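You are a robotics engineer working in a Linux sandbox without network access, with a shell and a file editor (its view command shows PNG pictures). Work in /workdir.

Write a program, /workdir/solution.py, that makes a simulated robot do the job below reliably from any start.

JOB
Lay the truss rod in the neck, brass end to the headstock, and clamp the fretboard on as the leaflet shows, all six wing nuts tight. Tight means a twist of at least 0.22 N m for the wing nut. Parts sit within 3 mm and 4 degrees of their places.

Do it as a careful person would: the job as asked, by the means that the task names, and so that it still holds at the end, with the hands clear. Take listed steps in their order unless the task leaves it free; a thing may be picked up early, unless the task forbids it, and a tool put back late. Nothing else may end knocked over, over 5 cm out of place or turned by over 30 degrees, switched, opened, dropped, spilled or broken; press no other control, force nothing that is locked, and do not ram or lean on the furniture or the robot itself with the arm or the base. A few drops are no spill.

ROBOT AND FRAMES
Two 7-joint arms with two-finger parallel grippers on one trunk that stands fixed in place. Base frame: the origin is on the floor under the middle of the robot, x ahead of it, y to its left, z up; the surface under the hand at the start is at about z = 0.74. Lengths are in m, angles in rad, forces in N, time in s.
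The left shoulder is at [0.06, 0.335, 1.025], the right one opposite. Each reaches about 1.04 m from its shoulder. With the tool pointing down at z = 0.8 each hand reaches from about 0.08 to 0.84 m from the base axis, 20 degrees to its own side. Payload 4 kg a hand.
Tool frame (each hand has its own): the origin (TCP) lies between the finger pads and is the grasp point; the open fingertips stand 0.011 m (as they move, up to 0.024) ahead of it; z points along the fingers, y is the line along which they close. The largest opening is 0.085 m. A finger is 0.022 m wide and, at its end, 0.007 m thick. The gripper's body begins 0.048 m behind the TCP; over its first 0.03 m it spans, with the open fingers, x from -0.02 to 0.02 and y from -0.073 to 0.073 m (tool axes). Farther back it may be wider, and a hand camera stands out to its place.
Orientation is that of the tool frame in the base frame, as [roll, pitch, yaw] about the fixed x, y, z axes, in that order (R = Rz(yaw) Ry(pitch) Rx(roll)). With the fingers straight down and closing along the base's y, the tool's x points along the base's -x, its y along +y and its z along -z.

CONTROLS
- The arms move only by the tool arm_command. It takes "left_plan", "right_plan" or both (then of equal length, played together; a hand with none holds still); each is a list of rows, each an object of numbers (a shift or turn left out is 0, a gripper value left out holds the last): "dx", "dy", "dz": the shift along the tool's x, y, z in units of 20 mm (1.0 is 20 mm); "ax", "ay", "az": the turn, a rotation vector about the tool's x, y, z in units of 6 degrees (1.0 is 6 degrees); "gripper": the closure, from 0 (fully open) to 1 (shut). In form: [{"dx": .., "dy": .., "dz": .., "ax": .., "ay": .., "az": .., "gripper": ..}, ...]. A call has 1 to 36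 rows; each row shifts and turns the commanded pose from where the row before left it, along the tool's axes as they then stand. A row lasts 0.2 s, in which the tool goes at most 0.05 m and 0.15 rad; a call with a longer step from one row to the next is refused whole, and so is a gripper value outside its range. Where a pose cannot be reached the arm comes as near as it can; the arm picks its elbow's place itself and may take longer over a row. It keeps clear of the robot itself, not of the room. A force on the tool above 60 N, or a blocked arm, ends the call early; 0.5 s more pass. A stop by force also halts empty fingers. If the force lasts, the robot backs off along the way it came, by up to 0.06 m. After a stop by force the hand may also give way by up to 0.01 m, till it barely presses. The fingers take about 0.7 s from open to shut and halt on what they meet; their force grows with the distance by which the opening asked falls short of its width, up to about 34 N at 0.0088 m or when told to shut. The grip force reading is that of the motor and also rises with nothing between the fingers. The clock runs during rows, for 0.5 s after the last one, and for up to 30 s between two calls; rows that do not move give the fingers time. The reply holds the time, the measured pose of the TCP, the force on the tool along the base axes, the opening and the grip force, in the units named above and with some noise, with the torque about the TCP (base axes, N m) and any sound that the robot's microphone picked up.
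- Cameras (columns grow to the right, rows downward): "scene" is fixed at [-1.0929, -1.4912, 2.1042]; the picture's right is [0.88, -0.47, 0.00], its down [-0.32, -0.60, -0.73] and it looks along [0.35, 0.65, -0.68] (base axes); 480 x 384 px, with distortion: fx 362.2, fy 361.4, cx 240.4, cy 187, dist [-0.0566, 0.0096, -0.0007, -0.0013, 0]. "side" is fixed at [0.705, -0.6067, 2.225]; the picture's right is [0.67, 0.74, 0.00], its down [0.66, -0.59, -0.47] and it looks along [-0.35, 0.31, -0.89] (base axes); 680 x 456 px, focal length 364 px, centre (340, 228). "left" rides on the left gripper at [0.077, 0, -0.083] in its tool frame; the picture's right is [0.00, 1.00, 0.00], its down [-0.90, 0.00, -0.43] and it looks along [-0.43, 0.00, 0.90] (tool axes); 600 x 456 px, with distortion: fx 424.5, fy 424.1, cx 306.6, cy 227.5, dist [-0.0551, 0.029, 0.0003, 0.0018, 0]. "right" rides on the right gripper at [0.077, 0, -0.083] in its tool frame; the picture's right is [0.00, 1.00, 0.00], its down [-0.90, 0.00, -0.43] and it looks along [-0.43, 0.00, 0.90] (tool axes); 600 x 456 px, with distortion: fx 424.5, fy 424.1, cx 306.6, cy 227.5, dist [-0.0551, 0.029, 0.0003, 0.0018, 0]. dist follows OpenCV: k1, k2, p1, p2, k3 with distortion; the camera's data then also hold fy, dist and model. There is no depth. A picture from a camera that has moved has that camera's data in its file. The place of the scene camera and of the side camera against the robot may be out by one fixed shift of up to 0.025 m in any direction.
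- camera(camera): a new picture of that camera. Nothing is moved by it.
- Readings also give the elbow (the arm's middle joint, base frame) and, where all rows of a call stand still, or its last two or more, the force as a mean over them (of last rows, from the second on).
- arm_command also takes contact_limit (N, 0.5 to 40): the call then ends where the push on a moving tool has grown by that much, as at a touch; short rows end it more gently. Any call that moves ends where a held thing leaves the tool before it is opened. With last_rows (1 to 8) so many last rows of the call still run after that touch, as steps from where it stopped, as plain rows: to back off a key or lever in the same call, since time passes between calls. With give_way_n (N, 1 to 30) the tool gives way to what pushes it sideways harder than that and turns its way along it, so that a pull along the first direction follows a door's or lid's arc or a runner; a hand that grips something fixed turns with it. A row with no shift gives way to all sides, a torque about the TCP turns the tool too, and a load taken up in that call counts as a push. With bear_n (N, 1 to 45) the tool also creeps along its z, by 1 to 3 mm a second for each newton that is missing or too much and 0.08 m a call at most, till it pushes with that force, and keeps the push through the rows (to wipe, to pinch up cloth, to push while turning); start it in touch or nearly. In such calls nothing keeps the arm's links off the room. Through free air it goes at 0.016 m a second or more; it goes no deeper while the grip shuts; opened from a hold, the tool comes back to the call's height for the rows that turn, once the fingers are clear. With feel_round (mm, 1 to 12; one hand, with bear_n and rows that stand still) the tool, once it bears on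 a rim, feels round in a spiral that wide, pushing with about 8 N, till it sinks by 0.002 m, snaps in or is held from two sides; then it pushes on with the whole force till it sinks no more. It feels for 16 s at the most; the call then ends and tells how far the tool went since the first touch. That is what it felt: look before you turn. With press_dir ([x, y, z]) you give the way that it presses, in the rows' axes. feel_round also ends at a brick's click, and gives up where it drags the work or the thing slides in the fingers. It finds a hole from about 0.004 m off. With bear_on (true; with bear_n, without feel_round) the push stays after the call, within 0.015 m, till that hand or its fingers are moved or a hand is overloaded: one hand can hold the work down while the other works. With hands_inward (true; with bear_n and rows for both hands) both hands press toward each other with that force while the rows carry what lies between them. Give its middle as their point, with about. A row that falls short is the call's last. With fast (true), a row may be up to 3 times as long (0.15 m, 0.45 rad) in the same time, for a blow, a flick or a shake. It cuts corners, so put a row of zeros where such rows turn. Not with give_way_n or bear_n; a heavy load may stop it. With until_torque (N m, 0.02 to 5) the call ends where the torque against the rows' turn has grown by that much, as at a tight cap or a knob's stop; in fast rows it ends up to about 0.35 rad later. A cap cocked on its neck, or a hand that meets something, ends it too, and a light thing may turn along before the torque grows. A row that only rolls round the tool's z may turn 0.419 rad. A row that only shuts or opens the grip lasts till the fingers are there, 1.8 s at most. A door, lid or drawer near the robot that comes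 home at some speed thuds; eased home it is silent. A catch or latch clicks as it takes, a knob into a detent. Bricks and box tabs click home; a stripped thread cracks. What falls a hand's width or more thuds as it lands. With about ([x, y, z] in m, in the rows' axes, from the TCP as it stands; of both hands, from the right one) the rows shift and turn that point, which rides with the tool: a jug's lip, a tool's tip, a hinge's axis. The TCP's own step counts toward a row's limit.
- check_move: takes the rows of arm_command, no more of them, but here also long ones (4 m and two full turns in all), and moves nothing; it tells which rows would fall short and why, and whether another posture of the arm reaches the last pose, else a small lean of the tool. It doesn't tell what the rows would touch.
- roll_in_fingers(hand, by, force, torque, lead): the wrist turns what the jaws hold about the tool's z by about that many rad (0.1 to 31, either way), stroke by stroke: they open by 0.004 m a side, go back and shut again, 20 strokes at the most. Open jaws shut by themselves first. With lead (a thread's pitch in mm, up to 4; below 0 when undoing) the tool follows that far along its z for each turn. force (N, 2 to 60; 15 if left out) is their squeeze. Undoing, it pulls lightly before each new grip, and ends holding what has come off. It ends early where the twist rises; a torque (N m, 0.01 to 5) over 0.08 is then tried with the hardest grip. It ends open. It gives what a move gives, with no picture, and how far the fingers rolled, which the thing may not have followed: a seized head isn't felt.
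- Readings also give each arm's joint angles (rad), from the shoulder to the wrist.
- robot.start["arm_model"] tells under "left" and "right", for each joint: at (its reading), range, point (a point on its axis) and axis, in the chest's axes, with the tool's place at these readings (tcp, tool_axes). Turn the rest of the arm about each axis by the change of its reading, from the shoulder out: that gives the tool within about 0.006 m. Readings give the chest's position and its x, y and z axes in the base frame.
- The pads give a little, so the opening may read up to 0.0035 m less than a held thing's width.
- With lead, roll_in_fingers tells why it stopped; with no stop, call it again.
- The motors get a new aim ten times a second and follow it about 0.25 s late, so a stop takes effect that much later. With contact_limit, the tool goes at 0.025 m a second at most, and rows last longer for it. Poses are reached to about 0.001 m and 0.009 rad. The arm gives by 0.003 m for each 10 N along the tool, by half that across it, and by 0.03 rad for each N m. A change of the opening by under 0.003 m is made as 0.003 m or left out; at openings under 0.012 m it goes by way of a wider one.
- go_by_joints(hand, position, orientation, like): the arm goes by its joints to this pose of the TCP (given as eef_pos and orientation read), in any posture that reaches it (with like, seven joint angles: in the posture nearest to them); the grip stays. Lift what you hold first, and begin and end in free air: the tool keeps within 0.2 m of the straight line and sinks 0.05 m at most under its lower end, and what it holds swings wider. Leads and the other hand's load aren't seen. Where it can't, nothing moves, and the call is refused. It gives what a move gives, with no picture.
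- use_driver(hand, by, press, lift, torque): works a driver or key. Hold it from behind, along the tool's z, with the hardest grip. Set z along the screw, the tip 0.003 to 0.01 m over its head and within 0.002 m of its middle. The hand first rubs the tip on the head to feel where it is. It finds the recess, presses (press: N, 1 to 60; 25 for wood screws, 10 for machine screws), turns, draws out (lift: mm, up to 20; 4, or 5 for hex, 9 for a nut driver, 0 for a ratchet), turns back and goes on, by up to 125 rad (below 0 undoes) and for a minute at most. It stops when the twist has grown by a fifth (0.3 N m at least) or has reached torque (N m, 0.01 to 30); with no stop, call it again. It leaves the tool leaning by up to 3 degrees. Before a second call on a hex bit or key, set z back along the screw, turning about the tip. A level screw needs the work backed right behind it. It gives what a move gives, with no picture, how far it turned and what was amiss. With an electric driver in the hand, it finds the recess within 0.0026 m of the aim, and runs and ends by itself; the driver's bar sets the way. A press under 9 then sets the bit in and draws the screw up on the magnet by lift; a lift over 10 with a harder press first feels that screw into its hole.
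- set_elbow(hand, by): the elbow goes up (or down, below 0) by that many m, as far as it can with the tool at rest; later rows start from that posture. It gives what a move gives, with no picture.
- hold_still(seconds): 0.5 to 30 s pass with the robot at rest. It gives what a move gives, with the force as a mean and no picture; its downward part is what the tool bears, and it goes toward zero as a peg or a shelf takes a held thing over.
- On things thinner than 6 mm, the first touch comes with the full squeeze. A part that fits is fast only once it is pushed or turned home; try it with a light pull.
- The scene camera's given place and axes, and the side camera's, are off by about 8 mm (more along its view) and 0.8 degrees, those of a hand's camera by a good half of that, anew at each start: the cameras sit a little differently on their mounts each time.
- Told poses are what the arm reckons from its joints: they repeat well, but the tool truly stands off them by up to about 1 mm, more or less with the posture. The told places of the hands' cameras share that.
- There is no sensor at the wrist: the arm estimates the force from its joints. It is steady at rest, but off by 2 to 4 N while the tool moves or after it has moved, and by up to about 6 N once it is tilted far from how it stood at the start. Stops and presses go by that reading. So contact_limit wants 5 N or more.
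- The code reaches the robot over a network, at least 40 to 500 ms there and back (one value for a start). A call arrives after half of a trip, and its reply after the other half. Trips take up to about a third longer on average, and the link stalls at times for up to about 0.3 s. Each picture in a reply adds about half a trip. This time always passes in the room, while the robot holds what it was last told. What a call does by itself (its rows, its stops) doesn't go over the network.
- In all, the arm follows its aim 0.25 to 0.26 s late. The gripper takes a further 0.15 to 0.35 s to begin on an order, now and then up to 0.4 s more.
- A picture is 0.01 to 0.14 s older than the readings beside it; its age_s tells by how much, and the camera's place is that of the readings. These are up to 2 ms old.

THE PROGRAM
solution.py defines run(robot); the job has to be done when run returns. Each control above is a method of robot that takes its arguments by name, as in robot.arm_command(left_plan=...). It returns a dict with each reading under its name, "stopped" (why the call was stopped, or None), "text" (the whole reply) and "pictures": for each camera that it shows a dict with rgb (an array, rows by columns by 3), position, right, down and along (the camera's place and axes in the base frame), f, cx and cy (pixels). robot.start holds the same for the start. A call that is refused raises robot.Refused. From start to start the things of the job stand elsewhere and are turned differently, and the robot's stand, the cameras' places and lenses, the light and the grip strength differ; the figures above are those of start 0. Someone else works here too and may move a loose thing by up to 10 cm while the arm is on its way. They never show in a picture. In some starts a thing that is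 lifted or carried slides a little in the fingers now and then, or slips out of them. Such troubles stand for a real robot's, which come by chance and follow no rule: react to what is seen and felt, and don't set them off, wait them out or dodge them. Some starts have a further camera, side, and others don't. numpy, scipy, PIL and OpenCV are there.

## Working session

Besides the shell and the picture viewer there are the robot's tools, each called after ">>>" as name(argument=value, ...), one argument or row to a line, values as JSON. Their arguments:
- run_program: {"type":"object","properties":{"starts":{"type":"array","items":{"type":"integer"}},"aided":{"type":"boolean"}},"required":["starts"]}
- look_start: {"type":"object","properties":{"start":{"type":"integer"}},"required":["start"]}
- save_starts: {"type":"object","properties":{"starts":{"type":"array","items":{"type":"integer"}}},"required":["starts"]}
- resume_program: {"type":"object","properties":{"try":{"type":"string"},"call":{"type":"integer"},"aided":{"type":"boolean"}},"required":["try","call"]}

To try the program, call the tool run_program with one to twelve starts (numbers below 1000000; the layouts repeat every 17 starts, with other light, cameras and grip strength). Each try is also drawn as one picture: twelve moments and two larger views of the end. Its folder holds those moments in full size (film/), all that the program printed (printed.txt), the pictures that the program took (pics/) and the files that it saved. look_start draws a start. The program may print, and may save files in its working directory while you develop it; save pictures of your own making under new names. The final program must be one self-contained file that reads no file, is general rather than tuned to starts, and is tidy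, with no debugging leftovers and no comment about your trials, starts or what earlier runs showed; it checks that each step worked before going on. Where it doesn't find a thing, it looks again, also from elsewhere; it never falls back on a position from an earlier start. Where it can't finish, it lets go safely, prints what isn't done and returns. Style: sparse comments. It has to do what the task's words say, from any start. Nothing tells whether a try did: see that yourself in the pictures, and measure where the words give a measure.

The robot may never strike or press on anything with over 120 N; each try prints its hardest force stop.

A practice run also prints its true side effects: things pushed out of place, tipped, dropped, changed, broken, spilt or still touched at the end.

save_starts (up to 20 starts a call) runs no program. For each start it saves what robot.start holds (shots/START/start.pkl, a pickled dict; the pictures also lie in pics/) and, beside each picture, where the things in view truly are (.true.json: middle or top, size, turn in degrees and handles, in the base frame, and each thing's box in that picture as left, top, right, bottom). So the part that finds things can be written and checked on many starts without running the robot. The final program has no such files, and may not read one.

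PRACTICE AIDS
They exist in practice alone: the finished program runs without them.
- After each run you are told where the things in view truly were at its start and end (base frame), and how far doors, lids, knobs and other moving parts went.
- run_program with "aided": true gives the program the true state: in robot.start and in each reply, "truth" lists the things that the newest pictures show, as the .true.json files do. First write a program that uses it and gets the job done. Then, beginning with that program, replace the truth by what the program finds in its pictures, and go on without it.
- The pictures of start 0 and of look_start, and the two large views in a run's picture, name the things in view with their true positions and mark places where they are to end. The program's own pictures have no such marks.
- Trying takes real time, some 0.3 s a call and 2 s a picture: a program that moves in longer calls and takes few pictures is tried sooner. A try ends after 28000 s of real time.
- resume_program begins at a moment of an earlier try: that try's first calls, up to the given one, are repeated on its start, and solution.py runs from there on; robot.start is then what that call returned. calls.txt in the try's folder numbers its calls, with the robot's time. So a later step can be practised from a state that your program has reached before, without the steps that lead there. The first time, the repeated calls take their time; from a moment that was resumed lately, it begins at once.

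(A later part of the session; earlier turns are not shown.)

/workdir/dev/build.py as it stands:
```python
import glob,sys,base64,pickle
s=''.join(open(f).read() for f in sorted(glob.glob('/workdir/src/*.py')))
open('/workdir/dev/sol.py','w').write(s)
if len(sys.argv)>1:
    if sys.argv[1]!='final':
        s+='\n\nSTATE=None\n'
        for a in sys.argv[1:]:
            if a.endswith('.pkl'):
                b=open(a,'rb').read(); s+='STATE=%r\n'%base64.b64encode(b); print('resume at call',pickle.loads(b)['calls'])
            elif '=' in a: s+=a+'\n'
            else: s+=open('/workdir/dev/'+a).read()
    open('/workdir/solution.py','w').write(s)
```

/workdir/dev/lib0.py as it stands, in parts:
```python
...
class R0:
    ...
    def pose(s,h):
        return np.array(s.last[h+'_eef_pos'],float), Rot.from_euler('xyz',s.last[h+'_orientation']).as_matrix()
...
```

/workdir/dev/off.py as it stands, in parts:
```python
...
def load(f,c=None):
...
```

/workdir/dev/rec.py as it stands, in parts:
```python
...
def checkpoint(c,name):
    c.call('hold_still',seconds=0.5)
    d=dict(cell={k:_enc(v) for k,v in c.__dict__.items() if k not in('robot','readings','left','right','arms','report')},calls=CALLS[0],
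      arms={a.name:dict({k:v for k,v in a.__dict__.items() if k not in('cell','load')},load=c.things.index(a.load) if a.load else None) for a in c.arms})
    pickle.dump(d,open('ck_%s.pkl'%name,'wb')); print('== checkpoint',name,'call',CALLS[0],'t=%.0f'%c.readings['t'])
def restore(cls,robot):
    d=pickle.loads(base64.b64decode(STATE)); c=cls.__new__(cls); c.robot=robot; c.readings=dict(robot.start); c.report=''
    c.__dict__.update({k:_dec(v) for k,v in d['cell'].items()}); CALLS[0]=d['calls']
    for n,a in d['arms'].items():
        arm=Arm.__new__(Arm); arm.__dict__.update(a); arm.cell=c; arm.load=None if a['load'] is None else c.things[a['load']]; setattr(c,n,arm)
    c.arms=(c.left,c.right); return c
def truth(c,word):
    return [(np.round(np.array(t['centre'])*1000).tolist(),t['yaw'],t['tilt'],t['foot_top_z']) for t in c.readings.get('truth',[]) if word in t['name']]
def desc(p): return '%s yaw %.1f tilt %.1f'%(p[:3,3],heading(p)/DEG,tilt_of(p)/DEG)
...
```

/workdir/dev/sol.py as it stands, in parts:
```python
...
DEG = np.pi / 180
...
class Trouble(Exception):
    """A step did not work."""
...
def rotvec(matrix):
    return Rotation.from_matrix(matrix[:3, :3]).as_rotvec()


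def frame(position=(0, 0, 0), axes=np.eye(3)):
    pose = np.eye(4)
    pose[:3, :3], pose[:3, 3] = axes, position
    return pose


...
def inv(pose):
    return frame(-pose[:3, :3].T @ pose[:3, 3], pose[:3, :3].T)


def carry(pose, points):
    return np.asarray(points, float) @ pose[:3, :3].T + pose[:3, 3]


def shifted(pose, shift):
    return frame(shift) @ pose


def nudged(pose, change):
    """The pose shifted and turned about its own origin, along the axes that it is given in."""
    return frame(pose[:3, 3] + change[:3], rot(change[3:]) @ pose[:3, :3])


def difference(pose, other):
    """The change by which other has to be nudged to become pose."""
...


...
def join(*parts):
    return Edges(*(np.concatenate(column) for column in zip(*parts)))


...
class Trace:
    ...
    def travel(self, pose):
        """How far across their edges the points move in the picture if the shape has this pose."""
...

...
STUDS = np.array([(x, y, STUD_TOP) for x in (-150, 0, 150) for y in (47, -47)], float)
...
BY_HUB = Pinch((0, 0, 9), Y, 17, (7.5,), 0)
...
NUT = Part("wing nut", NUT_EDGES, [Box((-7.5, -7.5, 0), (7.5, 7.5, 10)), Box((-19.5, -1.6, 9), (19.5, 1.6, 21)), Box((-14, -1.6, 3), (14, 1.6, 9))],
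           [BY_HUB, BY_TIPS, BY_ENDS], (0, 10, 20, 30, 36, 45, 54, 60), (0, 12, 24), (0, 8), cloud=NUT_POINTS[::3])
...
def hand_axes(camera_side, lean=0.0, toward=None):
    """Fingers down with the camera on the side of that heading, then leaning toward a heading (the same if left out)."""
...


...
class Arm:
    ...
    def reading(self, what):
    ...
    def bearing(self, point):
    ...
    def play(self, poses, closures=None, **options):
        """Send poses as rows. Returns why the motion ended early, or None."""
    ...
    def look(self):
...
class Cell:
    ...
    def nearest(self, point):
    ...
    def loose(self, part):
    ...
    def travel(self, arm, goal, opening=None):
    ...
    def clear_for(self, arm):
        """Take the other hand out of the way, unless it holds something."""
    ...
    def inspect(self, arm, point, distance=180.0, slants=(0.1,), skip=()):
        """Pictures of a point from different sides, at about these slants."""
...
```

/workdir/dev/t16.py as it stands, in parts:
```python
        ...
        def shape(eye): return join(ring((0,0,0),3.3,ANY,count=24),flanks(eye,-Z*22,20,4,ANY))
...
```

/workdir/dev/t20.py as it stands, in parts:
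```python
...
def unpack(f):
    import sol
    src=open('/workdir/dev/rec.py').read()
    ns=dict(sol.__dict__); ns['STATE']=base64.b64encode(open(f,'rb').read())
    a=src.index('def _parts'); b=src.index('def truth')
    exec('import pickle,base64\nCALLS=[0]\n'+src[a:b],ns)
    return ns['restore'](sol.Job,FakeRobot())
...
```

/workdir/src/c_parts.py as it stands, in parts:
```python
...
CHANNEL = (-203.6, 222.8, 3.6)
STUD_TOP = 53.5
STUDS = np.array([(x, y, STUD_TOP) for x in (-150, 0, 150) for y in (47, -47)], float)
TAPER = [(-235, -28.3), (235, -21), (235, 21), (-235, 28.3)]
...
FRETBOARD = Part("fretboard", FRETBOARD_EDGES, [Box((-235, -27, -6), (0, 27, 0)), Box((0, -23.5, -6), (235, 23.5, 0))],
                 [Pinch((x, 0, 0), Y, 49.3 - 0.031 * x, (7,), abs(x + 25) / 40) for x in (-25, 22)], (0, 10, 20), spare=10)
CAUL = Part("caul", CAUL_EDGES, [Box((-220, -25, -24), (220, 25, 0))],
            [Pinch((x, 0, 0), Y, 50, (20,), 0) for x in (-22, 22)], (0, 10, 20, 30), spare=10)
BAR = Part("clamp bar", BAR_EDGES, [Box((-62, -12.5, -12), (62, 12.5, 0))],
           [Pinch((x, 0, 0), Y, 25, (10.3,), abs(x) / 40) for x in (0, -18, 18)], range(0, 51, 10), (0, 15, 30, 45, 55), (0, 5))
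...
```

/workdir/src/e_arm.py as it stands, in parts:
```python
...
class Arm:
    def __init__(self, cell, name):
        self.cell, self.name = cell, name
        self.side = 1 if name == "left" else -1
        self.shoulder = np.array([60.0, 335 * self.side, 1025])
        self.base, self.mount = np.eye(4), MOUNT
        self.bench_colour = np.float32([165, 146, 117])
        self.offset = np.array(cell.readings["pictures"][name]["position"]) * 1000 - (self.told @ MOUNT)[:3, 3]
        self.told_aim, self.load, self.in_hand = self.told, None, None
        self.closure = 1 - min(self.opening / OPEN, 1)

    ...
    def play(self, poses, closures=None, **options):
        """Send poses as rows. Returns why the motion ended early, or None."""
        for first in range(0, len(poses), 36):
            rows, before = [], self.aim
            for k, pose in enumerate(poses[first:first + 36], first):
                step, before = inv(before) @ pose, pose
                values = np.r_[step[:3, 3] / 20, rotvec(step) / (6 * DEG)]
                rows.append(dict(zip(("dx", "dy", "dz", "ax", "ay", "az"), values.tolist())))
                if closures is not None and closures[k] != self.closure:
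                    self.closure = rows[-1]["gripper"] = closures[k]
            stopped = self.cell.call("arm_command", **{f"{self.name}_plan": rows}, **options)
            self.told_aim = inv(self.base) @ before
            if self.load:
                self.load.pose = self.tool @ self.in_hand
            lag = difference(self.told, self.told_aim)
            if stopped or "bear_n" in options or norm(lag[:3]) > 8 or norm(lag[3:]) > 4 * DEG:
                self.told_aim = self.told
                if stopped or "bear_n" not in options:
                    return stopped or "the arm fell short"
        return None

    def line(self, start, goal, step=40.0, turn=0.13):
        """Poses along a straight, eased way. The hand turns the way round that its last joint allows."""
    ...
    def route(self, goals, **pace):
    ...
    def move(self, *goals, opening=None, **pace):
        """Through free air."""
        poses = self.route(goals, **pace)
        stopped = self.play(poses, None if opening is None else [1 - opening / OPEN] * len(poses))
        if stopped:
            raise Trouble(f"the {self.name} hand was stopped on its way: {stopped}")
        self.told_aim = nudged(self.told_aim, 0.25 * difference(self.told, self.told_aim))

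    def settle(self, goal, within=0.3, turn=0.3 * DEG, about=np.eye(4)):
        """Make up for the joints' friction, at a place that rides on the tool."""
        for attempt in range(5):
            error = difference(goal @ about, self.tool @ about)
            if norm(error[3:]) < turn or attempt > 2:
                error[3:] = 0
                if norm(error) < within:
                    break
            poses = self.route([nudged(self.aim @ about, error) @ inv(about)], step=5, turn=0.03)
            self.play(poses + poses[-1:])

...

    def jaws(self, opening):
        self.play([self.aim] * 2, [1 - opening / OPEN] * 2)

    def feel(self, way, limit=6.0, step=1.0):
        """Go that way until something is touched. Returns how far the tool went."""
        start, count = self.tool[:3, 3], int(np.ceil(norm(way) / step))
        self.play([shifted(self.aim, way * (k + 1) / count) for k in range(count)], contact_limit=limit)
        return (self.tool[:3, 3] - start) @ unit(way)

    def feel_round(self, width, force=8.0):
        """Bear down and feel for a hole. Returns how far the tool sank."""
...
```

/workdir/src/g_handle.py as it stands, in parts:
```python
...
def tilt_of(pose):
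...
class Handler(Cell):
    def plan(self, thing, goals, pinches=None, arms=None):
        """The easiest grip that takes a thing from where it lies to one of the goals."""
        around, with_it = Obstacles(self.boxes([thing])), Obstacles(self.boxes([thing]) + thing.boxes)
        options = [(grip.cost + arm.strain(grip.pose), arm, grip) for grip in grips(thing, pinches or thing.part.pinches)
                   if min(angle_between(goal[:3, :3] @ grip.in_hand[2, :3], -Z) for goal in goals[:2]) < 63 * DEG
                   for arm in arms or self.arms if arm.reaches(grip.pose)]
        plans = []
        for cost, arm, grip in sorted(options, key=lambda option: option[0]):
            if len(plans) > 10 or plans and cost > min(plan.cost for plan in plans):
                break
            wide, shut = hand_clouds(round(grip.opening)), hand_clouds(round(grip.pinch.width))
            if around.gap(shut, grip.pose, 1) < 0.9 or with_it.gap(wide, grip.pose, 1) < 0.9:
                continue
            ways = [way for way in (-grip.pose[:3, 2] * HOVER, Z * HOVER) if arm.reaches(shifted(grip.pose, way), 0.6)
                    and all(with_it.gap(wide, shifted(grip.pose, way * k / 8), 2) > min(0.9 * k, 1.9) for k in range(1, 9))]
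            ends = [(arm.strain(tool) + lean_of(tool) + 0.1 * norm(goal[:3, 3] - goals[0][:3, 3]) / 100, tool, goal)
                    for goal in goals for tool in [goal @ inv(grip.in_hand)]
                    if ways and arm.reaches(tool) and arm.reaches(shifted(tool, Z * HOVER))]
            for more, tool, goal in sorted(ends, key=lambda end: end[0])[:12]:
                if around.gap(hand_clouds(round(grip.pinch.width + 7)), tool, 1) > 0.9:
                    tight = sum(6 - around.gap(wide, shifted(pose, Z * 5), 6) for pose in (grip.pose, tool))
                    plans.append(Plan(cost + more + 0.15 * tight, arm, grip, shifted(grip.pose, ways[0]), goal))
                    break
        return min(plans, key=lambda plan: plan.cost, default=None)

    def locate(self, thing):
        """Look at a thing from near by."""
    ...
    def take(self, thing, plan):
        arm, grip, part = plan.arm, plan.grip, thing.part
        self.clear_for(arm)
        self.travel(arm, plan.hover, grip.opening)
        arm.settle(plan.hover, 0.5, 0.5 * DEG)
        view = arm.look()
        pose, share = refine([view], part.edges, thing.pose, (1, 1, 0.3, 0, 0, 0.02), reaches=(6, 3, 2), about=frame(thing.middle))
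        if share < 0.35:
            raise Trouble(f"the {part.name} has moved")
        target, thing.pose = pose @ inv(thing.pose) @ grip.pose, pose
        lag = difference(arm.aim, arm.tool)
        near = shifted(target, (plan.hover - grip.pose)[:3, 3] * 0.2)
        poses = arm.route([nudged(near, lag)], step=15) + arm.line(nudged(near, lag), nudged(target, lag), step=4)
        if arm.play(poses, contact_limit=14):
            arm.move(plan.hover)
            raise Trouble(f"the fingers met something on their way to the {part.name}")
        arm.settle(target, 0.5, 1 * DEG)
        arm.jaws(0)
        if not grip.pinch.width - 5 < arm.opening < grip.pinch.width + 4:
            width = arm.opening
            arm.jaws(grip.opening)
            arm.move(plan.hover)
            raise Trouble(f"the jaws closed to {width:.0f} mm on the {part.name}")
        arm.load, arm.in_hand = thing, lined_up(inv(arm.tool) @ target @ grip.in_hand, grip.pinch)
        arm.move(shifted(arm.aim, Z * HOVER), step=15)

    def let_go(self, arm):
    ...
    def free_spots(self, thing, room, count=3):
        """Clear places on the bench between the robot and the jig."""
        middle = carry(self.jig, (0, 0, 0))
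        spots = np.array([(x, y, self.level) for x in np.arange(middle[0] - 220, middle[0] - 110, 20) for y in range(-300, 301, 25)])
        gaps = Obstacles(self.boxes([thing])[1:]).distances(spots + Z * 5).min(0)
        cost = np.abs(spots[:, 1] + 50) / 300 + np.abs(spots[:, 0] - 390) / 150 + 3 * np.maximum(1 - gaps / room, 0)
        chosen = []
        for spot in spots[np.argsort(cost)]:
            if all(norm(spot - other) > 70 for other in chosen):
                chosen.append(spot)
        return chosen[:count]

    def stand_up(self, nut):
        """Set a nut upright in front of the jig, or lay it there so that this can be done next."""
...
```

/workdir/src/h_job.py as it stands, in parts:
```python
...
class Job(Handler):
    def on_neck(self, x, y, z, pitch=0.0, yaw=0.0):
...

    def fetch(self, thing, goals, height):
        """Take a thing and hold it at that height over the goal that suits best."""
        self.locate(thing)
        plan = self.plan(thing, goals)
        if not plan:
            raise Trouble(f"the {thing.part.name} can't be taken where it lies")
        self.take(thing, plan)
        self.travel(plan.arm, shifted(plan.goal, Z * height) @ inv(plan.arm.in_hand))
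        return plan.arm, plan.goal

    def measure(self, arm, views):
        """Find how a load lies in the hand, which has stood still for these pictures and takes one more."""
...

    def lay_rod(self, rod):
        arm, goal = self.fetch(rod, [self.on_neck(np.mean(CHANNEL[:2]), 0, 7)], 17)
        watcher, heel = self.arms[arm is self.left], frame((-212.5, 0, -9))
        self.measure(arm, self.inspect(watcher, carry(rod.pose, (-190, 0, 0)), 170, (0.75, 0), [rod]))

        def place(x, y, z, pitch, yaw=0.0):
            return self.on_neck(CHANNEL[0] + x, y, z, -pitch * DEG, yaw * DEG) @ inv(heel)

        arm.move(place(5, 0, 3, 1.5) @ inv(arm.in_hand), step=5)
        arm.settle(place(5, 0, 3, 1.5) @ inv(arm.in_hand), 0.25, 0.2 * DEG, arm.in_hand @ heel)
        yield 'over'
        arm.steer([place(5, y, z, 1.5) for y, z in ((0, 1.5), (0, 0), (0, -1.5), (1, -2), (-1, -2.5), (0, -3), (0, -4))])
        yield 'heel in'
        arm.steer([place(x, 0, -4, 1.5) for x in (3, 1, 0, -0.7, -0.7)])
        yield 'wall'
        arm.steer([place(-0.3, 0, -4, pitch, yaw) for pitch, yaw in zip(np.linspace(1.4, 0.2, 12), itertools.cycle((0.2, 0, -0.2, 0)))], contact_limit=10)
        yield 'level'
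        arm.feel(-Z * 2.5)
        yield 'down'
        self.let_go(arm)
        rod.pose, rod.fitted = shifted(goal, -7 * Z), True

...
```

```bash
cd /workdir; cat > dev/m5.py <<'E'
def run(robot):
    c=restore(Job,robot); rng=np.random.default_rng(0)
    S=np.array([1,1,1,57.3,57.3,57.3])
    a=c.right; c.clear_for(a); p=np.array((545,-90,900.)); g=frame(p,hand_axes(0.0))
    c.travel(a,g)
    for mode in ('smooth','step3','step3+turn','step8+turn','slow'):
        out=[]
        for n in range(12):
            t=nudged(g,rng.normal(size=6)*[2,2,2,.01,.01,.01]); up=shifted(t,Z*12)
            if mode=='smooth': ps=[up,up]+[shifted(t,Z*h) for h in (8,4,2,1,0.5,0,0)]
            if mode=='step3': ps=[up,up]+[shifted(t,Z*h) for h in (8,3,3,0,0)]
            if mode=='step3+turn': ps=[up,up]+[nudged(t,np.r_[0,0,h,0,0,.03*(h>0)]) for h in (8,3,3,0,0)]
            if mode=='step8+turn': ps=[up,up]+[nudged(t,np.r_[0,0,h,0,0,.03*(h>0)]) for h in (8,8,0,0,0)]
            if mode=='slow': ps=[up,up]+[shifted(t,Z*h) for h in (8,4,2,1,0.5,0,0)]
            a.play(ps,**(dict(contact_limit=10) if mode=='slow' else {})); out.append(difference(a.told,a.told_aim)*S)
        print(mode,np.std(out,0)); print('\n'.join(' '.join('%5.2f'%v for v in r) for r in np.array(out).T))
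E
python3 dev/build.py rec.py runs/017_start5/ck_pins.pkl m5.py
```

```text
resume at call 126
```

>>> resume_program(
  try="017_start5",
  call=126,
)

```text
start 5: the program ran to its end; ended at 403 s after 62 calls; force stops 0; side effects: none; picture: runs/020_start5/film.png
truly, at the start (base frame, m): blue truss rod middle [0.772, 0.327, 0.745], turned -90.0 degrees; slotted rosewood fretboard middle [0.685, 0.388, 0.76], turned -90.0 degrees; long maple caul middle [0.684, -0.15, 0.752], turned -90.0 degrees; brass locating pin middle [0.591, -0.225, 0.766], turned -89.0 degrees; brass locating pin middle [0.592, -0.281, 0.766], turned -89.0 degrees; red clamp bar middle [0.741, 0.006, 0.746], turned -3.0 degrees; red clamp bar middle [0.813, -0.14, 0.746], turned 91.0 degrees; red clamp bar middle [0.888, -0.305, 0.746], turned 143.0 degrees; wing nut middle [0.396, -0.246, 0.748], turned -1.0 degrees; wing nut middle [0.387, -0.072, 0.748], turned 78.0 degrees; wing nut middle [0.337, -0.133, 0.748], turned -15.0 degrees; wing nut middle [0.764, -0.22, 0.748], turned -138.0 degrees; wing nut middle [0.569, -0.417, 0.748], turned -123.0 degrees; wing nut middle [0.75, -0.298, 0.748], turned -122.0 degrees; neck clamping jig middle [0.557, 0.19, 0.79], turned -90.0 degrees; wing nut board middle [0.544, -0.254, 0.75], turned -89.0 degrees
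truly, at the end (base frame, m): blue truss rod middle [0.557, 0.114, 0.783], turned -90.0 degrees; slotted rosewood fretboard middle [0.685, 0.388, 0.76], turned -90.0 degrees; long maple caul middle [0.684, -0.15, 0.752], turned -90.0 degrees; brass locating pin middle [0.569, 0.3, 0.792], turned -45.0 degrees; brass locating pin middle [0.545, -0.09, 0.792], turned -54.0 degrees; red clamp bar middle [0.741, 0.006, 0.746], turned -3.0 degrees; red clamp bar middle [0.813, -0.14, 0.746], turned 91.0 degrees; red clamp bar middle [0.888, -0.305, 0.746], turned 143.0 degrees; wing nut middle [0.387, -0.072, 0.748], turned 78.0 degrees; wing nut middle [0.337, -0.133, 0.748], turned -15.0 degrees; wing nut board middle [0.544, -0.254, 0.75], turned -89.0 degrees; neck clamping jig middle [0.557, 0.19, 0.79], turned -90.0 degrees; leaflet middle [0.891, 0.105, 0.873], turned -90.0 degrees
smooth [0.27 0.24 0.35 0.12 0.15 0.16]
-0.57 -0.33 -0.07 -0.74 -0.33 -0.70 -0.21 -0.81 -0.62 -0.54 -0.35  0.11
 0.27  0.42  0.25 -0.18  0.32  0.03  0.17 -0.25 -0.02 -0.38  0.25  0.27
-0.15  0.13 -0.38  0.28 -0.89 -0.05  0.06 -0.00 -0.49  0.27 -0.25 -0.64
-0.14  0.13 -0.18  0.01  0.22 -0.09 -0.18 -0.02  0.09  0.04  0.09  0.09
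 0.14  0.19  0.09 -0.13  0.15 -0.12  0.22 -0.14  0.24  0.11  0.22  0.32
 0.15  0.27  0.02 -0.01  0.06  0.04 -0.16 -0.13  0.15  0.39  0.28  0.19
step3 [0.25 0.18 0.32 0.08 0.12 0.08]
-0.53 -0.22 -0.16 -0.55 -0.04 -0.19 -0.02 -0.01 -0.50 -0.57  0.16 -0.59
-0.26 -0.20 -0.15 -0.24 -0.22 -0.04 -0.26  0.13 -0.08  0.09 -0.14  0.35
 0.28  0.15 -0.13 -0.21 -0.59 -0.82  0.19 -0.52 -0.12 -0.44 -0.24 -0.25
 0.04  0.17  0.17  0.23  0.03  0.08  0.15  0.20  0.16 -0.01  0.01 -0.03
 0.27  0.11 -0.07 -0.14  0.12  0.01  0.05  0.10  0.09  0.20  0.18  0.25
 0.11  0.24  0.14  0.05  0.02  0.23  0.18  0.14  0.28  0.14  0.27  0.19
step3+turn [0.3  0.26 0.26 0.12 0.11 0.1 ]
-0.36  0.26 -0.12  0.04 -0.81 -0.65 -0.11 -0.67 -0.39 -0.27 -0.23 -0.09
-0.07 -0.46 -0.18 -0.12 -0.33  0.21 -0.31 -0.67 -0.39 -0.56 -0.44  0.19
-0.27 -0.87 -0.00 -0.61 -0.51 -0.33 -0.20 -0.68 -0.41 -0.15 -0.30 -0.80
-0.13  0.10 -0.02 -0.05 -0.11  0.03  0.09  0.18 -0.15  0.27  0.03  0.06
 0.06  0.01  0.00 -0.04 -0.06  0.03  0.14  0.03  0.22  0.24  0.27  0.01
 0.31  0.18  0.30  0.18  0.09  0.16  0.29  0.13  0.24  0.40  0.02  0.26
step8+turn [0.28 0.23 0.22 0.11 0.08 0.09]
-0.41 -0.72 -0.07 -0.81 -0.41 -0.36 -0.15 -0.56 -0.71 -0.13  0.11 -0.68
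 0.13 -0.55 -0.28 -0.63 -0.40 -0.30 -0.35 -0.08 -0.53 -0.07 -0.00 -0.13
 0.06 -0.07  0.13 -0.04 -0.28 -0.22 -0.18 -0.16 -0.55  0.39 -0.00 -0.00
-0.05  0.12  0.13  0.12  0.08  0.05  0.01 -0.11  0.32  0.17  0.20  0.03
 0.15  0.06  0.11  0.18 -0.08  0.18  0.10  0.10  0.19  0.17  0.03  0.22
 0.20  0.10  0.31  0.15  0.19  0.15  0.15  0.32  0.09  0.20 -0.00  0.30
slow [0.3  0.17 0.43 0.18 0.17 0.13]
-0.74 -0.40 -0.73 -0.63 -0.38 -0.08  0.07 -0.11  0.14 -0.55 -0.00 -0.27
 0.14  0.18  0.24 -0.13 -0.08 -0.24 -0.16  0.03 -0.15  0.05  0.17 -0.29
 0.57 -0.09  0.21 -0.28  0.37  0.33 -0.61 -0.66  0.15 -0.08 -0.81  0.16
 0.05  0.16  0.36  0.15  0.29 -0.05  0.25  0.12 -0.02 -0.18 -0.26 -0.03
-0.13  0.10  0.09  0.16  0.47  0.24  0.14  0.09  0.32 -0.17  0.12  0.04
 0.16  0.11  0.14  0.05 -0.05  0.01  0.35 -0.08  0.16  0.31  0.23  0.07
```

```bash
cd /workdir; head -21 runs/020*/printed.txt
```

```text
smooth [0.27 0.24 0.35 0.12 0.15 0.16]
-0.57 -0.33 -0.07 -0.74 -0.33 -0.70 -0.21 -0.81 -0.62 -0.54 -0.35  0.11
 0.27  0.42  0.25 -0.18  0.32  0.03  0.17 -0.25 -0.02 -0.38  0.25  0.27
-0.15  0.13 -0.38  0.28 -0.89 -0.05  0.06 -0.00 -0.49  0.27 -0.25 -0.64
-0.14  0.13 -0.18  0.01  0.22 -0.09 -0.18 -0.02  0.09  0.04  0.09  0.09
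 0.14  0.19  0.09 -0.13  0.15 -0.12  0.22 -0.14  0.24  0.11  0.22  0.32
 0.15  0.27  0.02 -0.01  0.06  0.04 -0.16 -0.13  0.15  0.39  0.28  0.19
step3 [0.25 0.18 0.32 0.08 0.12 0.08]
-0.53 -0.22 -0.16 -0.55 -0.04 -0.19 -0.02 -0.01 -0.50 -0.57  0.16 -0.59
-0.26 -0.20 -0.15 -0.24 -0.22 -0.04 -0.26  0.13 -0.08  0.09 -0.14  0.35
 0.28  0.15 -0.13 -0.21 -0.59 -0.82  0.19 -0.52 -0.12 -0.44 -0.24 -0.25
 0.04  0.17  0.17  0.23  0.03  0.08  0.15  0.20  0.16 -0.01  0.01 -0.03
 0.27  0.11 -0.07 -0.14  0.12  0.01  0.05  0.10  0.09  0.20  0.18  0.25
 0.11  0.24  0.14  0.05  0.02  0.23  0.18  0.14  0.28  0.14  0.27  0.19
step3+turn [0.3  0.26 0.26 0.12 0.11 0.1 ]
-0.36  0.26 -0.12  0.04 -0.81 -0.65 -0.11 -0.67 -0.39 -0.27 -0.23 -0.09
-0.07 -0.46 -0.18 -0.12 -0.33  0.21 -0.31 -0.67 -0.39 -0.56 -0.44  0.19
-0.27 -0.87 -0.00 -0.61 -0.51 -0.33 -0.20 -0.68 -0.41 -0.15 -0.30 -0.80
-0.13  0.10 -0.02 -0.05 -0.11  0.03  0.09  0.18 -0.15  0.27  0.03  0.06
 0.06  0.01  0.00 -0.04 -0.06  0.03  0.14  0.03  0.22  0.24  0.27  0.01
 0.31  0.18  0.30  0.18  0.09  0.16  0.29  0.13  0.24  0.40  0.02  0.26
```

```bash
cd /workdir; python3 - <<'E'
p='src/e_arm.py'; s=open(p).read()
a=s.index('    def settle('); b=s.index('    def jaws(')
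s=s[:a]+'''    def square_up(self, goal):
        """The motors turn the hand in steps: try aims near the goal till one leaves it true about the vertical."""
        for k in range(8):
            if abs(difference(self.tool, goal)[5]) < 0.1 * DEG:
                break
            self.play([nudged(goal, np.r_[0, 0, 0, np.cos(2.4 * k), np.sin(2.4 * k), 0.5 * np.cos(1.5 * k)] * 0.35 * DEG)] * 2)

    def slide(self, shifts, **options):
        """Through these shifts from where the tool is aimed."""
        return self.play([shifted(self.aim, shift) for shift in shifts], **options)

'''+s[b:]
s=s.replace('''        self.told_aim = nudged(self.told_aim, 0.25 * difference(self.told, self.told_aim))
''','''        self.moves += 1
        self.told_aim = nudged(self.told_aim, difference(self.told, self.told_aim) / min(self.moves + 1, 7))
''')
s=s.replace('''                self.told_aim = self.told
                if stopped''','''                self.told_aim, self.moves = self.told, 0
                if stopped''')
s=s.replace("self.told_aim, self.load, self.in_hand = self.told, None, None","self.told_aim, self.moves = self.told, 0\n        self.load, self.in_hand = None, None")
s=s.replace('''        self.play([shifted(self.aim, way * (k + 1) / count) for k in range(count)], contact_limit=limit)
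''','''        self.slide([way * (k + 1) / count for k in range(count)], contact_limit=limit)
''')
open(p,'w').write(s)

p='src/g_handle.py'; s=open(p).read()
s=s.replace("        arm.settle(plan.hover, 0.5, 0.5 * DEG)\n","").replace("        arm.settle(target, 0.5, 1 * DEG)\n","")
s=s.replace('''        lag = difference(arm.aim, arm.tool)
''','').replace("poses = arm.route([nudged(near, lag)], step=15) + arm.line(nudged(near, lag), nudged(target, lag), step=4)\n        if arm.play(poses, contact_limit=14):","if arm.play(arm.route([near], step=15) + arm.line(near, target, step=4), contact_limit=14):")
open(p,'w').write(s)
p='src/c_parts.py'; s=open(p).read()
s=s.replace("49.3 - 0.031 * x, (7,)","49.3 - 0.031 * x, (6,)")
open(p,'w').write(s)
p='dev/rec.py'; s=open(p).read()
s=s.replace("arm=Arm.__new__(Arm); ","arm=Arm.__new__(Arm); arm.moves=3; ")
open(p,'w').write(s)

p='src/h_job.py'; s=open(p).read()
s=s.replace('''    def fetch(self, thing, goals, height):
        """Take a thing and hold it at that height over the goal that suits best."""
        self.locate(thing)
        plan = self.plan(thing, goals)
''','''    def fetch(self, thing, goals, height, drop=1.5):
        """Take a thing and hold it at that height over the goal that suits best. The fingers stop short by drop."""
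        self.locate(thing)
        plan = self.plan(thing, [shifted(goal, Z * drop) for goal in goals])
''').replace('''        self.travel(plan.arm, shifted(plan.goal, Z * height) @ inv(plan.arm.in_hand))
        return plan.arm, plan.goal''','''        goal = shifted(plan.goal, -Z * drop)
        self.travel(plan.arm, shifted(goal, Z * height) @ inv(plan.arm.in_hand))
        return plan.arm, goal''')
s=s[:s.index('    def lay_rod')]+'''    def watch(self, arm, spot):
        """Measure a long load, with the other hand looking at a spot near its end."""
        self.measure(arm, self.inspect(self.arms[arm is self.left], spot, 170, (0.75, 0), [arm.load]))

    def seat(self, arm, goal, entry):
        """Lower a load onto its pins or into its hole, which it meets at the height entry over its goal."""
        thing, tool = arm.load, goal @ inv(arm.in_hand)
        arm.move(shifted(tool, Z * (entry + 3)), step=5)
        if thing.part.long:
            arm.square_up(shifted(tool, Z * (entry + 3)))
        arm.feel(-Z * (entry + 5))
        for width in (2, 3, 4):
            print('   seat: off by', (inv(goal) @ thing.pose)[:3, 3], rotvec(inv(goal) @ thing.pose) / DEG, arm.force)
            if arm.tool[2, 3] - tool[2, 3] < 0.25 * entry:
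                break
            arm.feel_round(width)
        print('   seated: off by', (inv(goal) @ thing.pose)[:3, 3], arm.force)
        if arm.tool[2, 3] - tool[2, 3] > 0.25 * entry:
            raise Trouble(f"the {thing.part.name} does not go down")
        self.let_go(arm)
        thing.pose, thing.fitted = goal, True

    def lay_rod(self, rod):
        arm, goal = self.fetch(rod, [self.on_neck(np.mean(CHANNEL[:2]), 0, 0)], 24, 7)
        self.watch(arm, carry(rod.pose, (-190, 0, 0)))

        def tool(x, z, pitch):
            return self.on_neck(CHANNEL[0] + x, 0, z, -pitch * DEG) @ frame((212.5, 0, 9)) @ inv(arm.in_hand)

        arm.move(tool(5, 3, 1.5), step=5)
        arm.square_up(tool(5, 3, 1.5))
        along, across = self.jig[:3, :2].T
        arm.slide([across * y - Z * z for y, z in ((0, 2), (0, 4), (1, 5), (0, 5), (-1, 5), (-1, 6), (0, 6), (0, 7))])
        arm.slide([-along * x for x in (2, 4, 5, 6)])
        arm.play([shifted(tool(-0.5, -4, pitch), across * y)
                  for pitch, y in zip(np.linspace(1.4, 0.2, 12), itertools.cycle((0, 0.8, 0, -0.8)))], contact_limit=10)
        arm.feel(-Z * 2.5)
        self.let_go(arm)
        rod.pose, rod.fitted = goal, True

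    def set_pin(self, pin, hole):
        goals = [self.on_neck(*(hole + Z * PIN_TOP), yaw=yaw * DEG) for yaw in range(0, 360, 15)]
        self.seat(*self.fetch(pin, goals, 22), 30 - PIN_TOP)

    def lay_board(self, thing, turns, under, top, miss=np.zeros(6)):
        """The fretboard or the caul, over the pins."""
        arm, goal = self.fetch(thing, [self.on_neck(0, 0, top, yaw=turn) for turn in turns], PIN_TOP - under + 8)
        self.watch(arm, carry(self.jig, (-195, 0, top + 25)))
        self.seat(arm, nudged(goal, miss), PIN_TOP - under)

    def lay_bar(self, bar, x):
        arm, goal = self.fetch(bar, [self.on_neck(x, 0, 42, yaw=turn * DEG) for turn in (90, -90)], 36)
        self.measure(arm, [])
        self.seat(arm, goal, STUD_TOP - 30)
'''
open(p,'w').write(s)
p='src/c_parts.py'; s=open(p).read()
s=s.replace("STUD_TOP = 53.5\n","PIN_TOP, STUD_TOP = 19.5, 53.5\n")
open(p,'w').write(s)
E
cat > dev/m4.py <<'E'
def run(robot):
    c=restore(Job,robot)
    try:
        c.lay_board(c.loose(FRETBOARD)[0],[0],0,6); print(truth(c,'fretboard')); checkpoint(c,'fret')
        c.lay_board(c.loose(CAUL)[0],[0,np.pi],6,30); print(truth(c,'caul')); checkpoint(c,'caul')
        for bar,x in zip(c.loose(BAR),(-150,0,150)):
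            c.lay_bar(bar,x)
        c.inspect(c.right,carry(c.jig,(0,0,50)),300,(0.6,))
        print(truth(c,'bar')); checkpoint(c,'bars')
    except Trouble as t: print('TROUBLE',t)
E
python3 dev/build.py rec.py runs/017_start5/ck_pins.pkl m4.py
```

```text
resume at call 126
```

>>> resume_program(
  try="017_start5",
  call=126,
  aided=true,
)

```text
start 5: the program ran to its end; ended at 325 s after 27 calls; force stops 0; side effects: fb caul is still touched; picture: runs/021_start5/film.png
truly, at the start (base frame, m): blue truss rod middle [0.772, 0.327, 0.745], turned -90.0 degrees; slotted rosewood fretboard middle [0.685, 0.388, 0.76], turned -90.0 degrees; long maple caul middle [0.684, -0.15, 0.752], turned -90.0 degrees; brass locating pin middle [0.591, -0.225, 0.766], turned -89.0 degrees; brass locating pin middle [0.592, -0.281, 0.766], turned -89.0 degrees; red clamp bar middle [0.741, 0.006, 0.746], turned -3.0 degrees; red clamp bar middle [0.813, -0.14, 0.746], turned 91.0 degrees; red clamp bar middle [0.888, -0.305, 0.746], turned 143.0 degrees; wing nut middle [0.396, -0.246, 0.748], turned -1.0 degrees; wing nut middle [0.387, -0.072, 0.748], turned 78.0 degrees; wing nut middle [0.337, -0.133, 0.748], turned -15.0 degrees; wing nut middle [0.764, -0.22, 0.748], turned -138.0 degrees; wing nut middle [0.569, -0.417, 0.748], turned -123.0 degrees; wing nut middle [0.75, -0.298, 0.748], turned -122.0 degrees; neck clamping jig middle [0.557, 0.19, 0.79], turned -90.0 degrees; wing nut board middle [0.544, -0.254, 0.75], turned -89.0 degrees
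truly, at the end (base frame, m): blue truss rod middle [0.557, 0.114, 0.783], turned -90.0 degrees; slotted rosewood fretboard middle [0.557, 0.105, 0.791], turned -90.0 degrees; long maple caul middle [0.556, 0.106, 0.828], turned -90.0 degrees; red clamp bar middle [0.741, 0.006, 0.746], turned -3.0 degrees; red clamp bar middle [0.813, -0.14, 0.746], turned 91.0 degrees; red clamp bar middle [0.888, -0.305, 0.746], turned 143.0 degrees; neck clamping jig middle [0.557, 0.19, 0.79], turned -90.0 degrees; leaflet middle [0.891, 0.105, 0.873], turned -90.0 degrees; fretboard rest middle [0.685, 0.388, 0.748], turned -90.0 degrees; wing nut board middle [0.544, -0.254, 0.75], turned -89.0 degrees
  [128] take fretboard [685.61 387.55 762.29] yaw 89.9 tilt 0.0 left: width 50 open 60 lean 0 twist 1.6 stretch 629 cost 0.8 -> goal lean 0 twist 1.1
     got width 49.9
  [139] measured fretboard: change in its own axes [-0.2  -0.22 -0.05] mm [-0.12  0.34 -0.03] deg
   [141] stopped: stopped in row 25 (left hand): the force on the tool changed by as much as was asked; the commanded pose now lies on the row's line, as far along as t
   seat: off by [-0.12 -0.41  0.78] [-0.21 -0.06 -0.08] [ 1.9 -0.3  3. ]
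   seated: off by [-0.12 -0.41  0.78] [ 1.9 -0.3  3. ]
[([557.0, 105.0, 791.0], -90.0, 0, [0.788, 0.794]), ([685.0, 388.0, 748.0], -90.0, 0, [0.74, 0.757])]
== checkpoint fret call 144 t=296
  [147] take caul [ 684.32 -150.11  762.19] yaw 90.0 tilt 0.0 right: width 50 open 60 lean 0 twist 1.3 stretch 647 cost 1.0 -> goal lean 0 twist 0.9
     got width 49.9
TROUBLE the left hand has no free way
```

```bash
cd /workdir; python3 - <<'E'
p='src/h_job.py'; s=open(p).read()
s=s.replace('''    def watch(self, arm, spot):
        """Measure a long load, with the other hand looking at a spot near its end."""
        self.measure(arm, self.inspect(self.arms[arm is self.left], spot, 170, (0.75, 0), [arm.load]))
''','''    def watch(self, arm):
        """Measure a long load, with the other hand looking at the end on its side."""
        spot = carry(arm.load.pose, X * 190 * np.sign(-arm.side * arm.load.pose[1, 0]))
        self.measure(arm, self.inspect(self.arms[arm is self.left], spot, 170, (0.75, 0), [arm.load]))
''').replace("self.watch(arm, carry(rod.pose, (-190, 0, 0)))","self.watch(arm)").replace("self.watch(arm, carry(self.jig, (-195, 0, top + 25)))","self.watch(arm)")
open(p,'w').write(s)
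E
sed -i '/FRETBOARD/d' dev/m4.py
python3 dev/build.py rec.py runs/021_start5/ck_fret.pkl m4.py
```

```text
resume at call 144
```

>>> resume_program(
  try="021_start5",
  call=144,
  aided=true,
)

```text
start 5: the program ran to its end; ended at 460 s after 64 calls; force stops 0; side effects: none; picture: runs/022_start5/film.png
truly, at the start (base frame, m): blue truss rod middle [0.772, 0.327, 0.745], turned -90.0 degrees; slotted rosewood fretboard middle [0.685, 0.388, 0.76], turned -90.0 degrees; long maple caul middle [0.684, -0.15, 0.752], turned -90.0 degrees; brass locating pin middle [0.591, -0.225, 0.766], turned -89.0 degrees; brass locating pin middle [0.592, -0.281, 0.766], turned -89.0 degrees; red clamp bar middle [0.741, 0.006, 0.746], turned -3.0 degrees; red clamp bar middle [0.813, -0.14, 0.746], turned 91.0 degrees; red clamp bar middle [0.888, -0.305, 0.746], turned 143.0 degrees; wing nut middle [0.396, -0.246, 0.748], turned -1.0 degrees; wing nut middle [0.387, -0.072, 0.748], turned 78.0 degrees; wing nut middle [0.337, -0.133, 0.748], turned -15.0 degrees; wing nut middle [0.764, -0.22, 0.748], turned -138.0 degrees; wing nut middle [0.569, -0.417, 0.748], turned -123.0 degrees; wing nut middle [0.75, -0.298, 0.748], turned -122.0 degrees; neck clamping jig middle [0.557, 0.19, 0.79], turned -90.0 degrees; wing nut board middle [0.544, -0.254, 0.75], turned -89.0 degrees
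truly, at the end (base frame, m): blue truss rod middle [0.557, 0.114, 0.783], turned -90.0 degrees; slotted rosewood fretboard middle [0.557, 0.105, 0.791], turned -90.0 degrees; long maple caul middle [0.557, 0.105, 0.806], turned -90.0 degrees; red clamp bar middle [0.558, 0.105, 0.824], turned 90.0 degrees; red clamp bar middle [0.558, 0.256, 0.824], turned 90.0 degrees; red clamp bar middle [0.558, -0.045, 0.824], turned 90.0 degrees; wing nut middle [0.387, -0.072, 0.748], turned 78.0 degrees; neck clamping jig middle [0.557, 0.19, 0.79], turned -90.0 degrees; leaflet middle [0.891, 0.105, 0.873], turned -90.0 degrees; wing nut board middle [0.544, -0.254, 0.75], turned -89.0 degrees
  [147] take caul [ 684.53 -150.04  762.22] yaw 90.0 tilt 0.0 right: width 50 open 60 lean 0 twist 1.3 stretch 647 cost 1.0 -> goal lean 0 twist 0.9
     got width 49.9
  [158] measured caul: change in its own axes [-0.04 -0.17  0.12] mm [ 0.06 -0.15 -0.19] deg
   seat: off by [-0.09  0.15 -0.01] [-0.13 -0.37 -0.08] [-1.  -2.6 -1.2]
   seated: off by [-0.09  0.15 -0.01] [-1.  -2.6 -1.2]
[([557.0, 105.0, 806.0], -90.0, 0, [0.794, 0.818])]
== checkpoint caul call 163 t=344
  [166] take clamp bar [ 887.81 -305.43  751.02] yaw 52.9 tilt 0.0 right: width 25 open 37 lean 40 twist 1.1 stretch 715 cost 2.4 -> goal lean 40 twist -0.8
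     got width 25.0
  [173] measured clamp bar: change in its own axes [-0.68  0.46 -0.01] mm [ 0.   -0.2   0.11] deg
   [175] stopped: stopped in row 24 (right hand): the force on the tool changed by as much as was asked; the commanded pose now lies on the row's line, as far along as 
   seat: off by [0.29 0.04 3.77] [-0.05  0.05 -0.13] [-0.4  1.  -3.3]
   seated: off by [0.29 0.04 3.77] [-0.4  1.  -3.3]
  [180] take clamp bar [740.37   5.57 750.68] yaw 87.3 tilt 0.0 left: width 25 open 37 lean 20 twist 1.3 stretch 720 cost 1.8 -> goal lean 20 twist -0.5
     got width 25.0
  [187] measured clamp bar: change in its own axes [ 0.94 -0.23  0.83] mm [0.  0.5 0. ] deg
   [189] stopped: stopped in row 29 (left hand): the force on the tool changed by as much as was asked; the commanded pose now lies on the row's line, as far along as t
   seat: off by [-0.26 -0.02  1.32] [-0.04 -0.07 -0.02] [0.1 1.5 3.2]
   seated: off by [-0.26 -0.02  1.32] [0.1 1.5 3.2]
  [194] take clamp bar [ 812.09 -140.27  751.31] yaw 1.0 tilt 0.0 right: width 25 open 37 lean 30 twist -0.3 stretch 603 cost 2.4 -> goal lean 30 twist -1.1
     got width 25.0
  [201] measured clamp bar: change in its own axes [-0.38 -0.29  0.04] mm [ 0.   -0.41 -0.25] deg
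   [203] stopped: stopped in row 29 (right hand): the force on the tool changed by as much as was asked; the commanded pose now lies on the row's line, as far along as 
   seat: off by [0.43 0.18 0.66] [ 0.04 -0.29 -0.01] [ 1.8 -0.2  1.9]
   seated: off by [0.43 0.18 0.66] [ 1.8 -0.2  1.9]
[([558.0, 105.0, 824.0], 90.0, 0, [0.818, 0.83]), ([558.0, 256.0, 824.0], 90.0, 0, [0.818, 0.83]), ([558.0, -45.0, 824.0], 90.0, 0, [0.818, 0.83])]
== checkpoint bars call 208 t=460
```

```bash
cd /workdir; python3 - <<'E'
p='src/g_handle.py'; s=open(p).read()
s=s.replace("def plan(self, thing, goals, pinches=None, arms=None):","def plan(self, thing, goals, pinches=None, arms=None, lean=63 * DEG):")
s=s.replace("for goal in goals[:2]) < 63 * DEG","for goal in goals[:2]) < lean")
s=s.replace("np.abs(spots[:, 1] + 50) / 300","np.abs(spots[:, 1]) / 150")
open(p,'w').write(s)
E
cat > dev/m6.py <<'E'
def run(robot):
    c=restore(Job,robot)
    nut=c.loose(NUT)[5]
    for k in range(4):
        c.locate(nut); print('nut at',desc(nut.pose))
        if tilt_of(nut.pose)<.1: break
        c.stand_up(nut)
    stud=STUDS[0]; top=carry(c.jig,stud); arm=c.nearest(top)
    plan=c.plan(nut,[c.on_neck(*stud,yaw=y*DEG) for y in range(0,360,30)],[BY_HUB],[arm],1*DEG)
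    c.take(nut,plan)
    axes=hand_axes(arm.bearing(top)+2.6)
    def tool(h): return frame(top+Z*h-axes@arm.in_hand[:3,3],axes)
    c.travel(arm,tool(15)); arm.look(); c.measure(arm,[]); arm.move(tool(3),step=5); arm.look()
    print(arm.in_hand, arm.reading('joint angles'))
    checkpoint(c,'nut')
E
python3 dev/build.py rec.py runs/022_start5/ck_bars.pkl m6.py
```

```text
resume at call 208
```

>>> resume_program(
  try="022_start5",
  call=208,
  aided=true,
)

```text
start 5: the program ran to its end; ended at 541 s after 31 calls; force stops 0; side effects: fb nut1 is still touched; picture: runs/023_start5/film.png
truly, at the start (base frame, m): blue truss rod middle [0.772, 0.327, 0.745], turned -90.0 degrees; slotted rosewood fretboard middle [0.685, 0.388, 0.76], turned -90.0 degrees; long maple caul middle [0.684, -0.15, 0.752], turned -90.0 degrees; brass locating pin middle [0.591, -0.225, 0.766], turned -89.0 degrees; brass locating pin middle [0.592, -0.281, 0.766], turned -89.0 degrees; red clamp bar middle [0.741, 0.006, 0.746], turned -3.0 degrees; red clamp bar middle [0.813, -0.14, 0.746], turned 91.0 degrees; red clamp bar middle [0.888, -0.305, 0.746], turned 143.0 degrees; wing nut middle [0.396, -0.246, 0.748], turned -1.0 degrees; wing nut middle [0.387, -0.072, 0.748], turned 78.0 degrees; wing nut middle [0.337, -0.133, 0.748], turned -15.0 degrees; wing nut middle [0.764, -0.22, 0.748], turned -138.0 degrees; wing nut middle [0.569, -0.417, 0.748], turned -123.0 degrees; wing nut middle [0.75, -0.298, 0.748], turned -122.0 degrees; neck clamping jig middle [0.557, 0.19, 0.79], turned -90.0 degrees; wing nut board middle [0.544, -0.254, 0.75], turned -89.0 degrees
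truly, at the end (base frame, m): slotted rosewood fretboard middle [0.557, 0.105, 0.791], turned -90.0 degrees; long maple caul middle [0.557, 0.105, 0.806], turned -90.0 degrees; red clamp bar middle [0.558, 0.105, 0.824], turned 90.0 degrees; red clamp bar middle [0.558, 0.256, 0.824], turned 90.0 degrees; red clamp bar middle [0.558, -0.045, 0.824], turned 90.0 degrees; wing nut middle [0.509, -0.045, 0.854], turned 2.0 degrees; wing nut board middle [0.544, -0.254, 0.75], turned -89.0 degrees; neck clamping jig middle [0.557, 0.19, 0.79], turned -90.0 degrees; leaflet middle [0.891, 0.105, 0.873], turned -90.0 degrees
nut at [376.9  -70.07 747.88] yaw 77.6 tilt 90.0
  [212] take wing nut [376.9  -70.07 747.88] yaw 77.6 tilt 90.0 right: width 39 open 64 lean 30 twist -1.0 stretch 491 cost 3.6 -> goal lean 60 twist 1.0
     got width 37.8
   [220] stopped: stopped in row 8 (right hand): the force on the tool changed by as much as was asked; the commanded pose now lies on the row's line, as far along as t
nut at [410.4  149.42 739.48] yaw -2.0 tilt 0.0
  [227] take wing nut [410.4  149.42 739.48] yaw -2.0 tilt 0.0 right: width 17 open 29 lean 0 twist -1.0 stretch 600 cost 0.6 -> goal lean 0 twist -0.0
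     got width 16.8
  [236] measured wing nut: change in its own axes [-1.   -0.23  0.07] mm [ 0.01 -0.08  0.  ] deg
[[ 1.   -0.   -0.   -0.8 ]
 [-0.   -1.    0.    0.23]
 [-0.   -0.   -1.   24.78]
 [ 0.    0.    0.    1.  ]] [-0.03  1.15 -1.4   1.43  1.13  1.47  1.83]
== checkpoint nut call 239 t=541
```

```bash
cd /workdir; python3 dev/vs.py 023 a.png 4 0.6;  python3 dev/vs.py 023 b.png 4 2 235:-150,47,70,100 236:-150,47,70,100+ 238:-150,47,60,100; python3 - <<'E'
import cv2,numpy as np
a=cv2.imread('view/a.png'); b=cv2.imread('view/b.png'); b=cv2.copyMakeBorder(b,0,0,0,a.shape[1]-b.shape[1],0); cv2.imwrite('view/a.png',np.vstack([a,b]))
E
```

```text
['0210', '0212', '0214', '0225', '0227', '0230', '0235', '0236', '0238']
['235:-150,47,70,100', '236:-150,47,70,100+', '238:-150,47,60,100']
```

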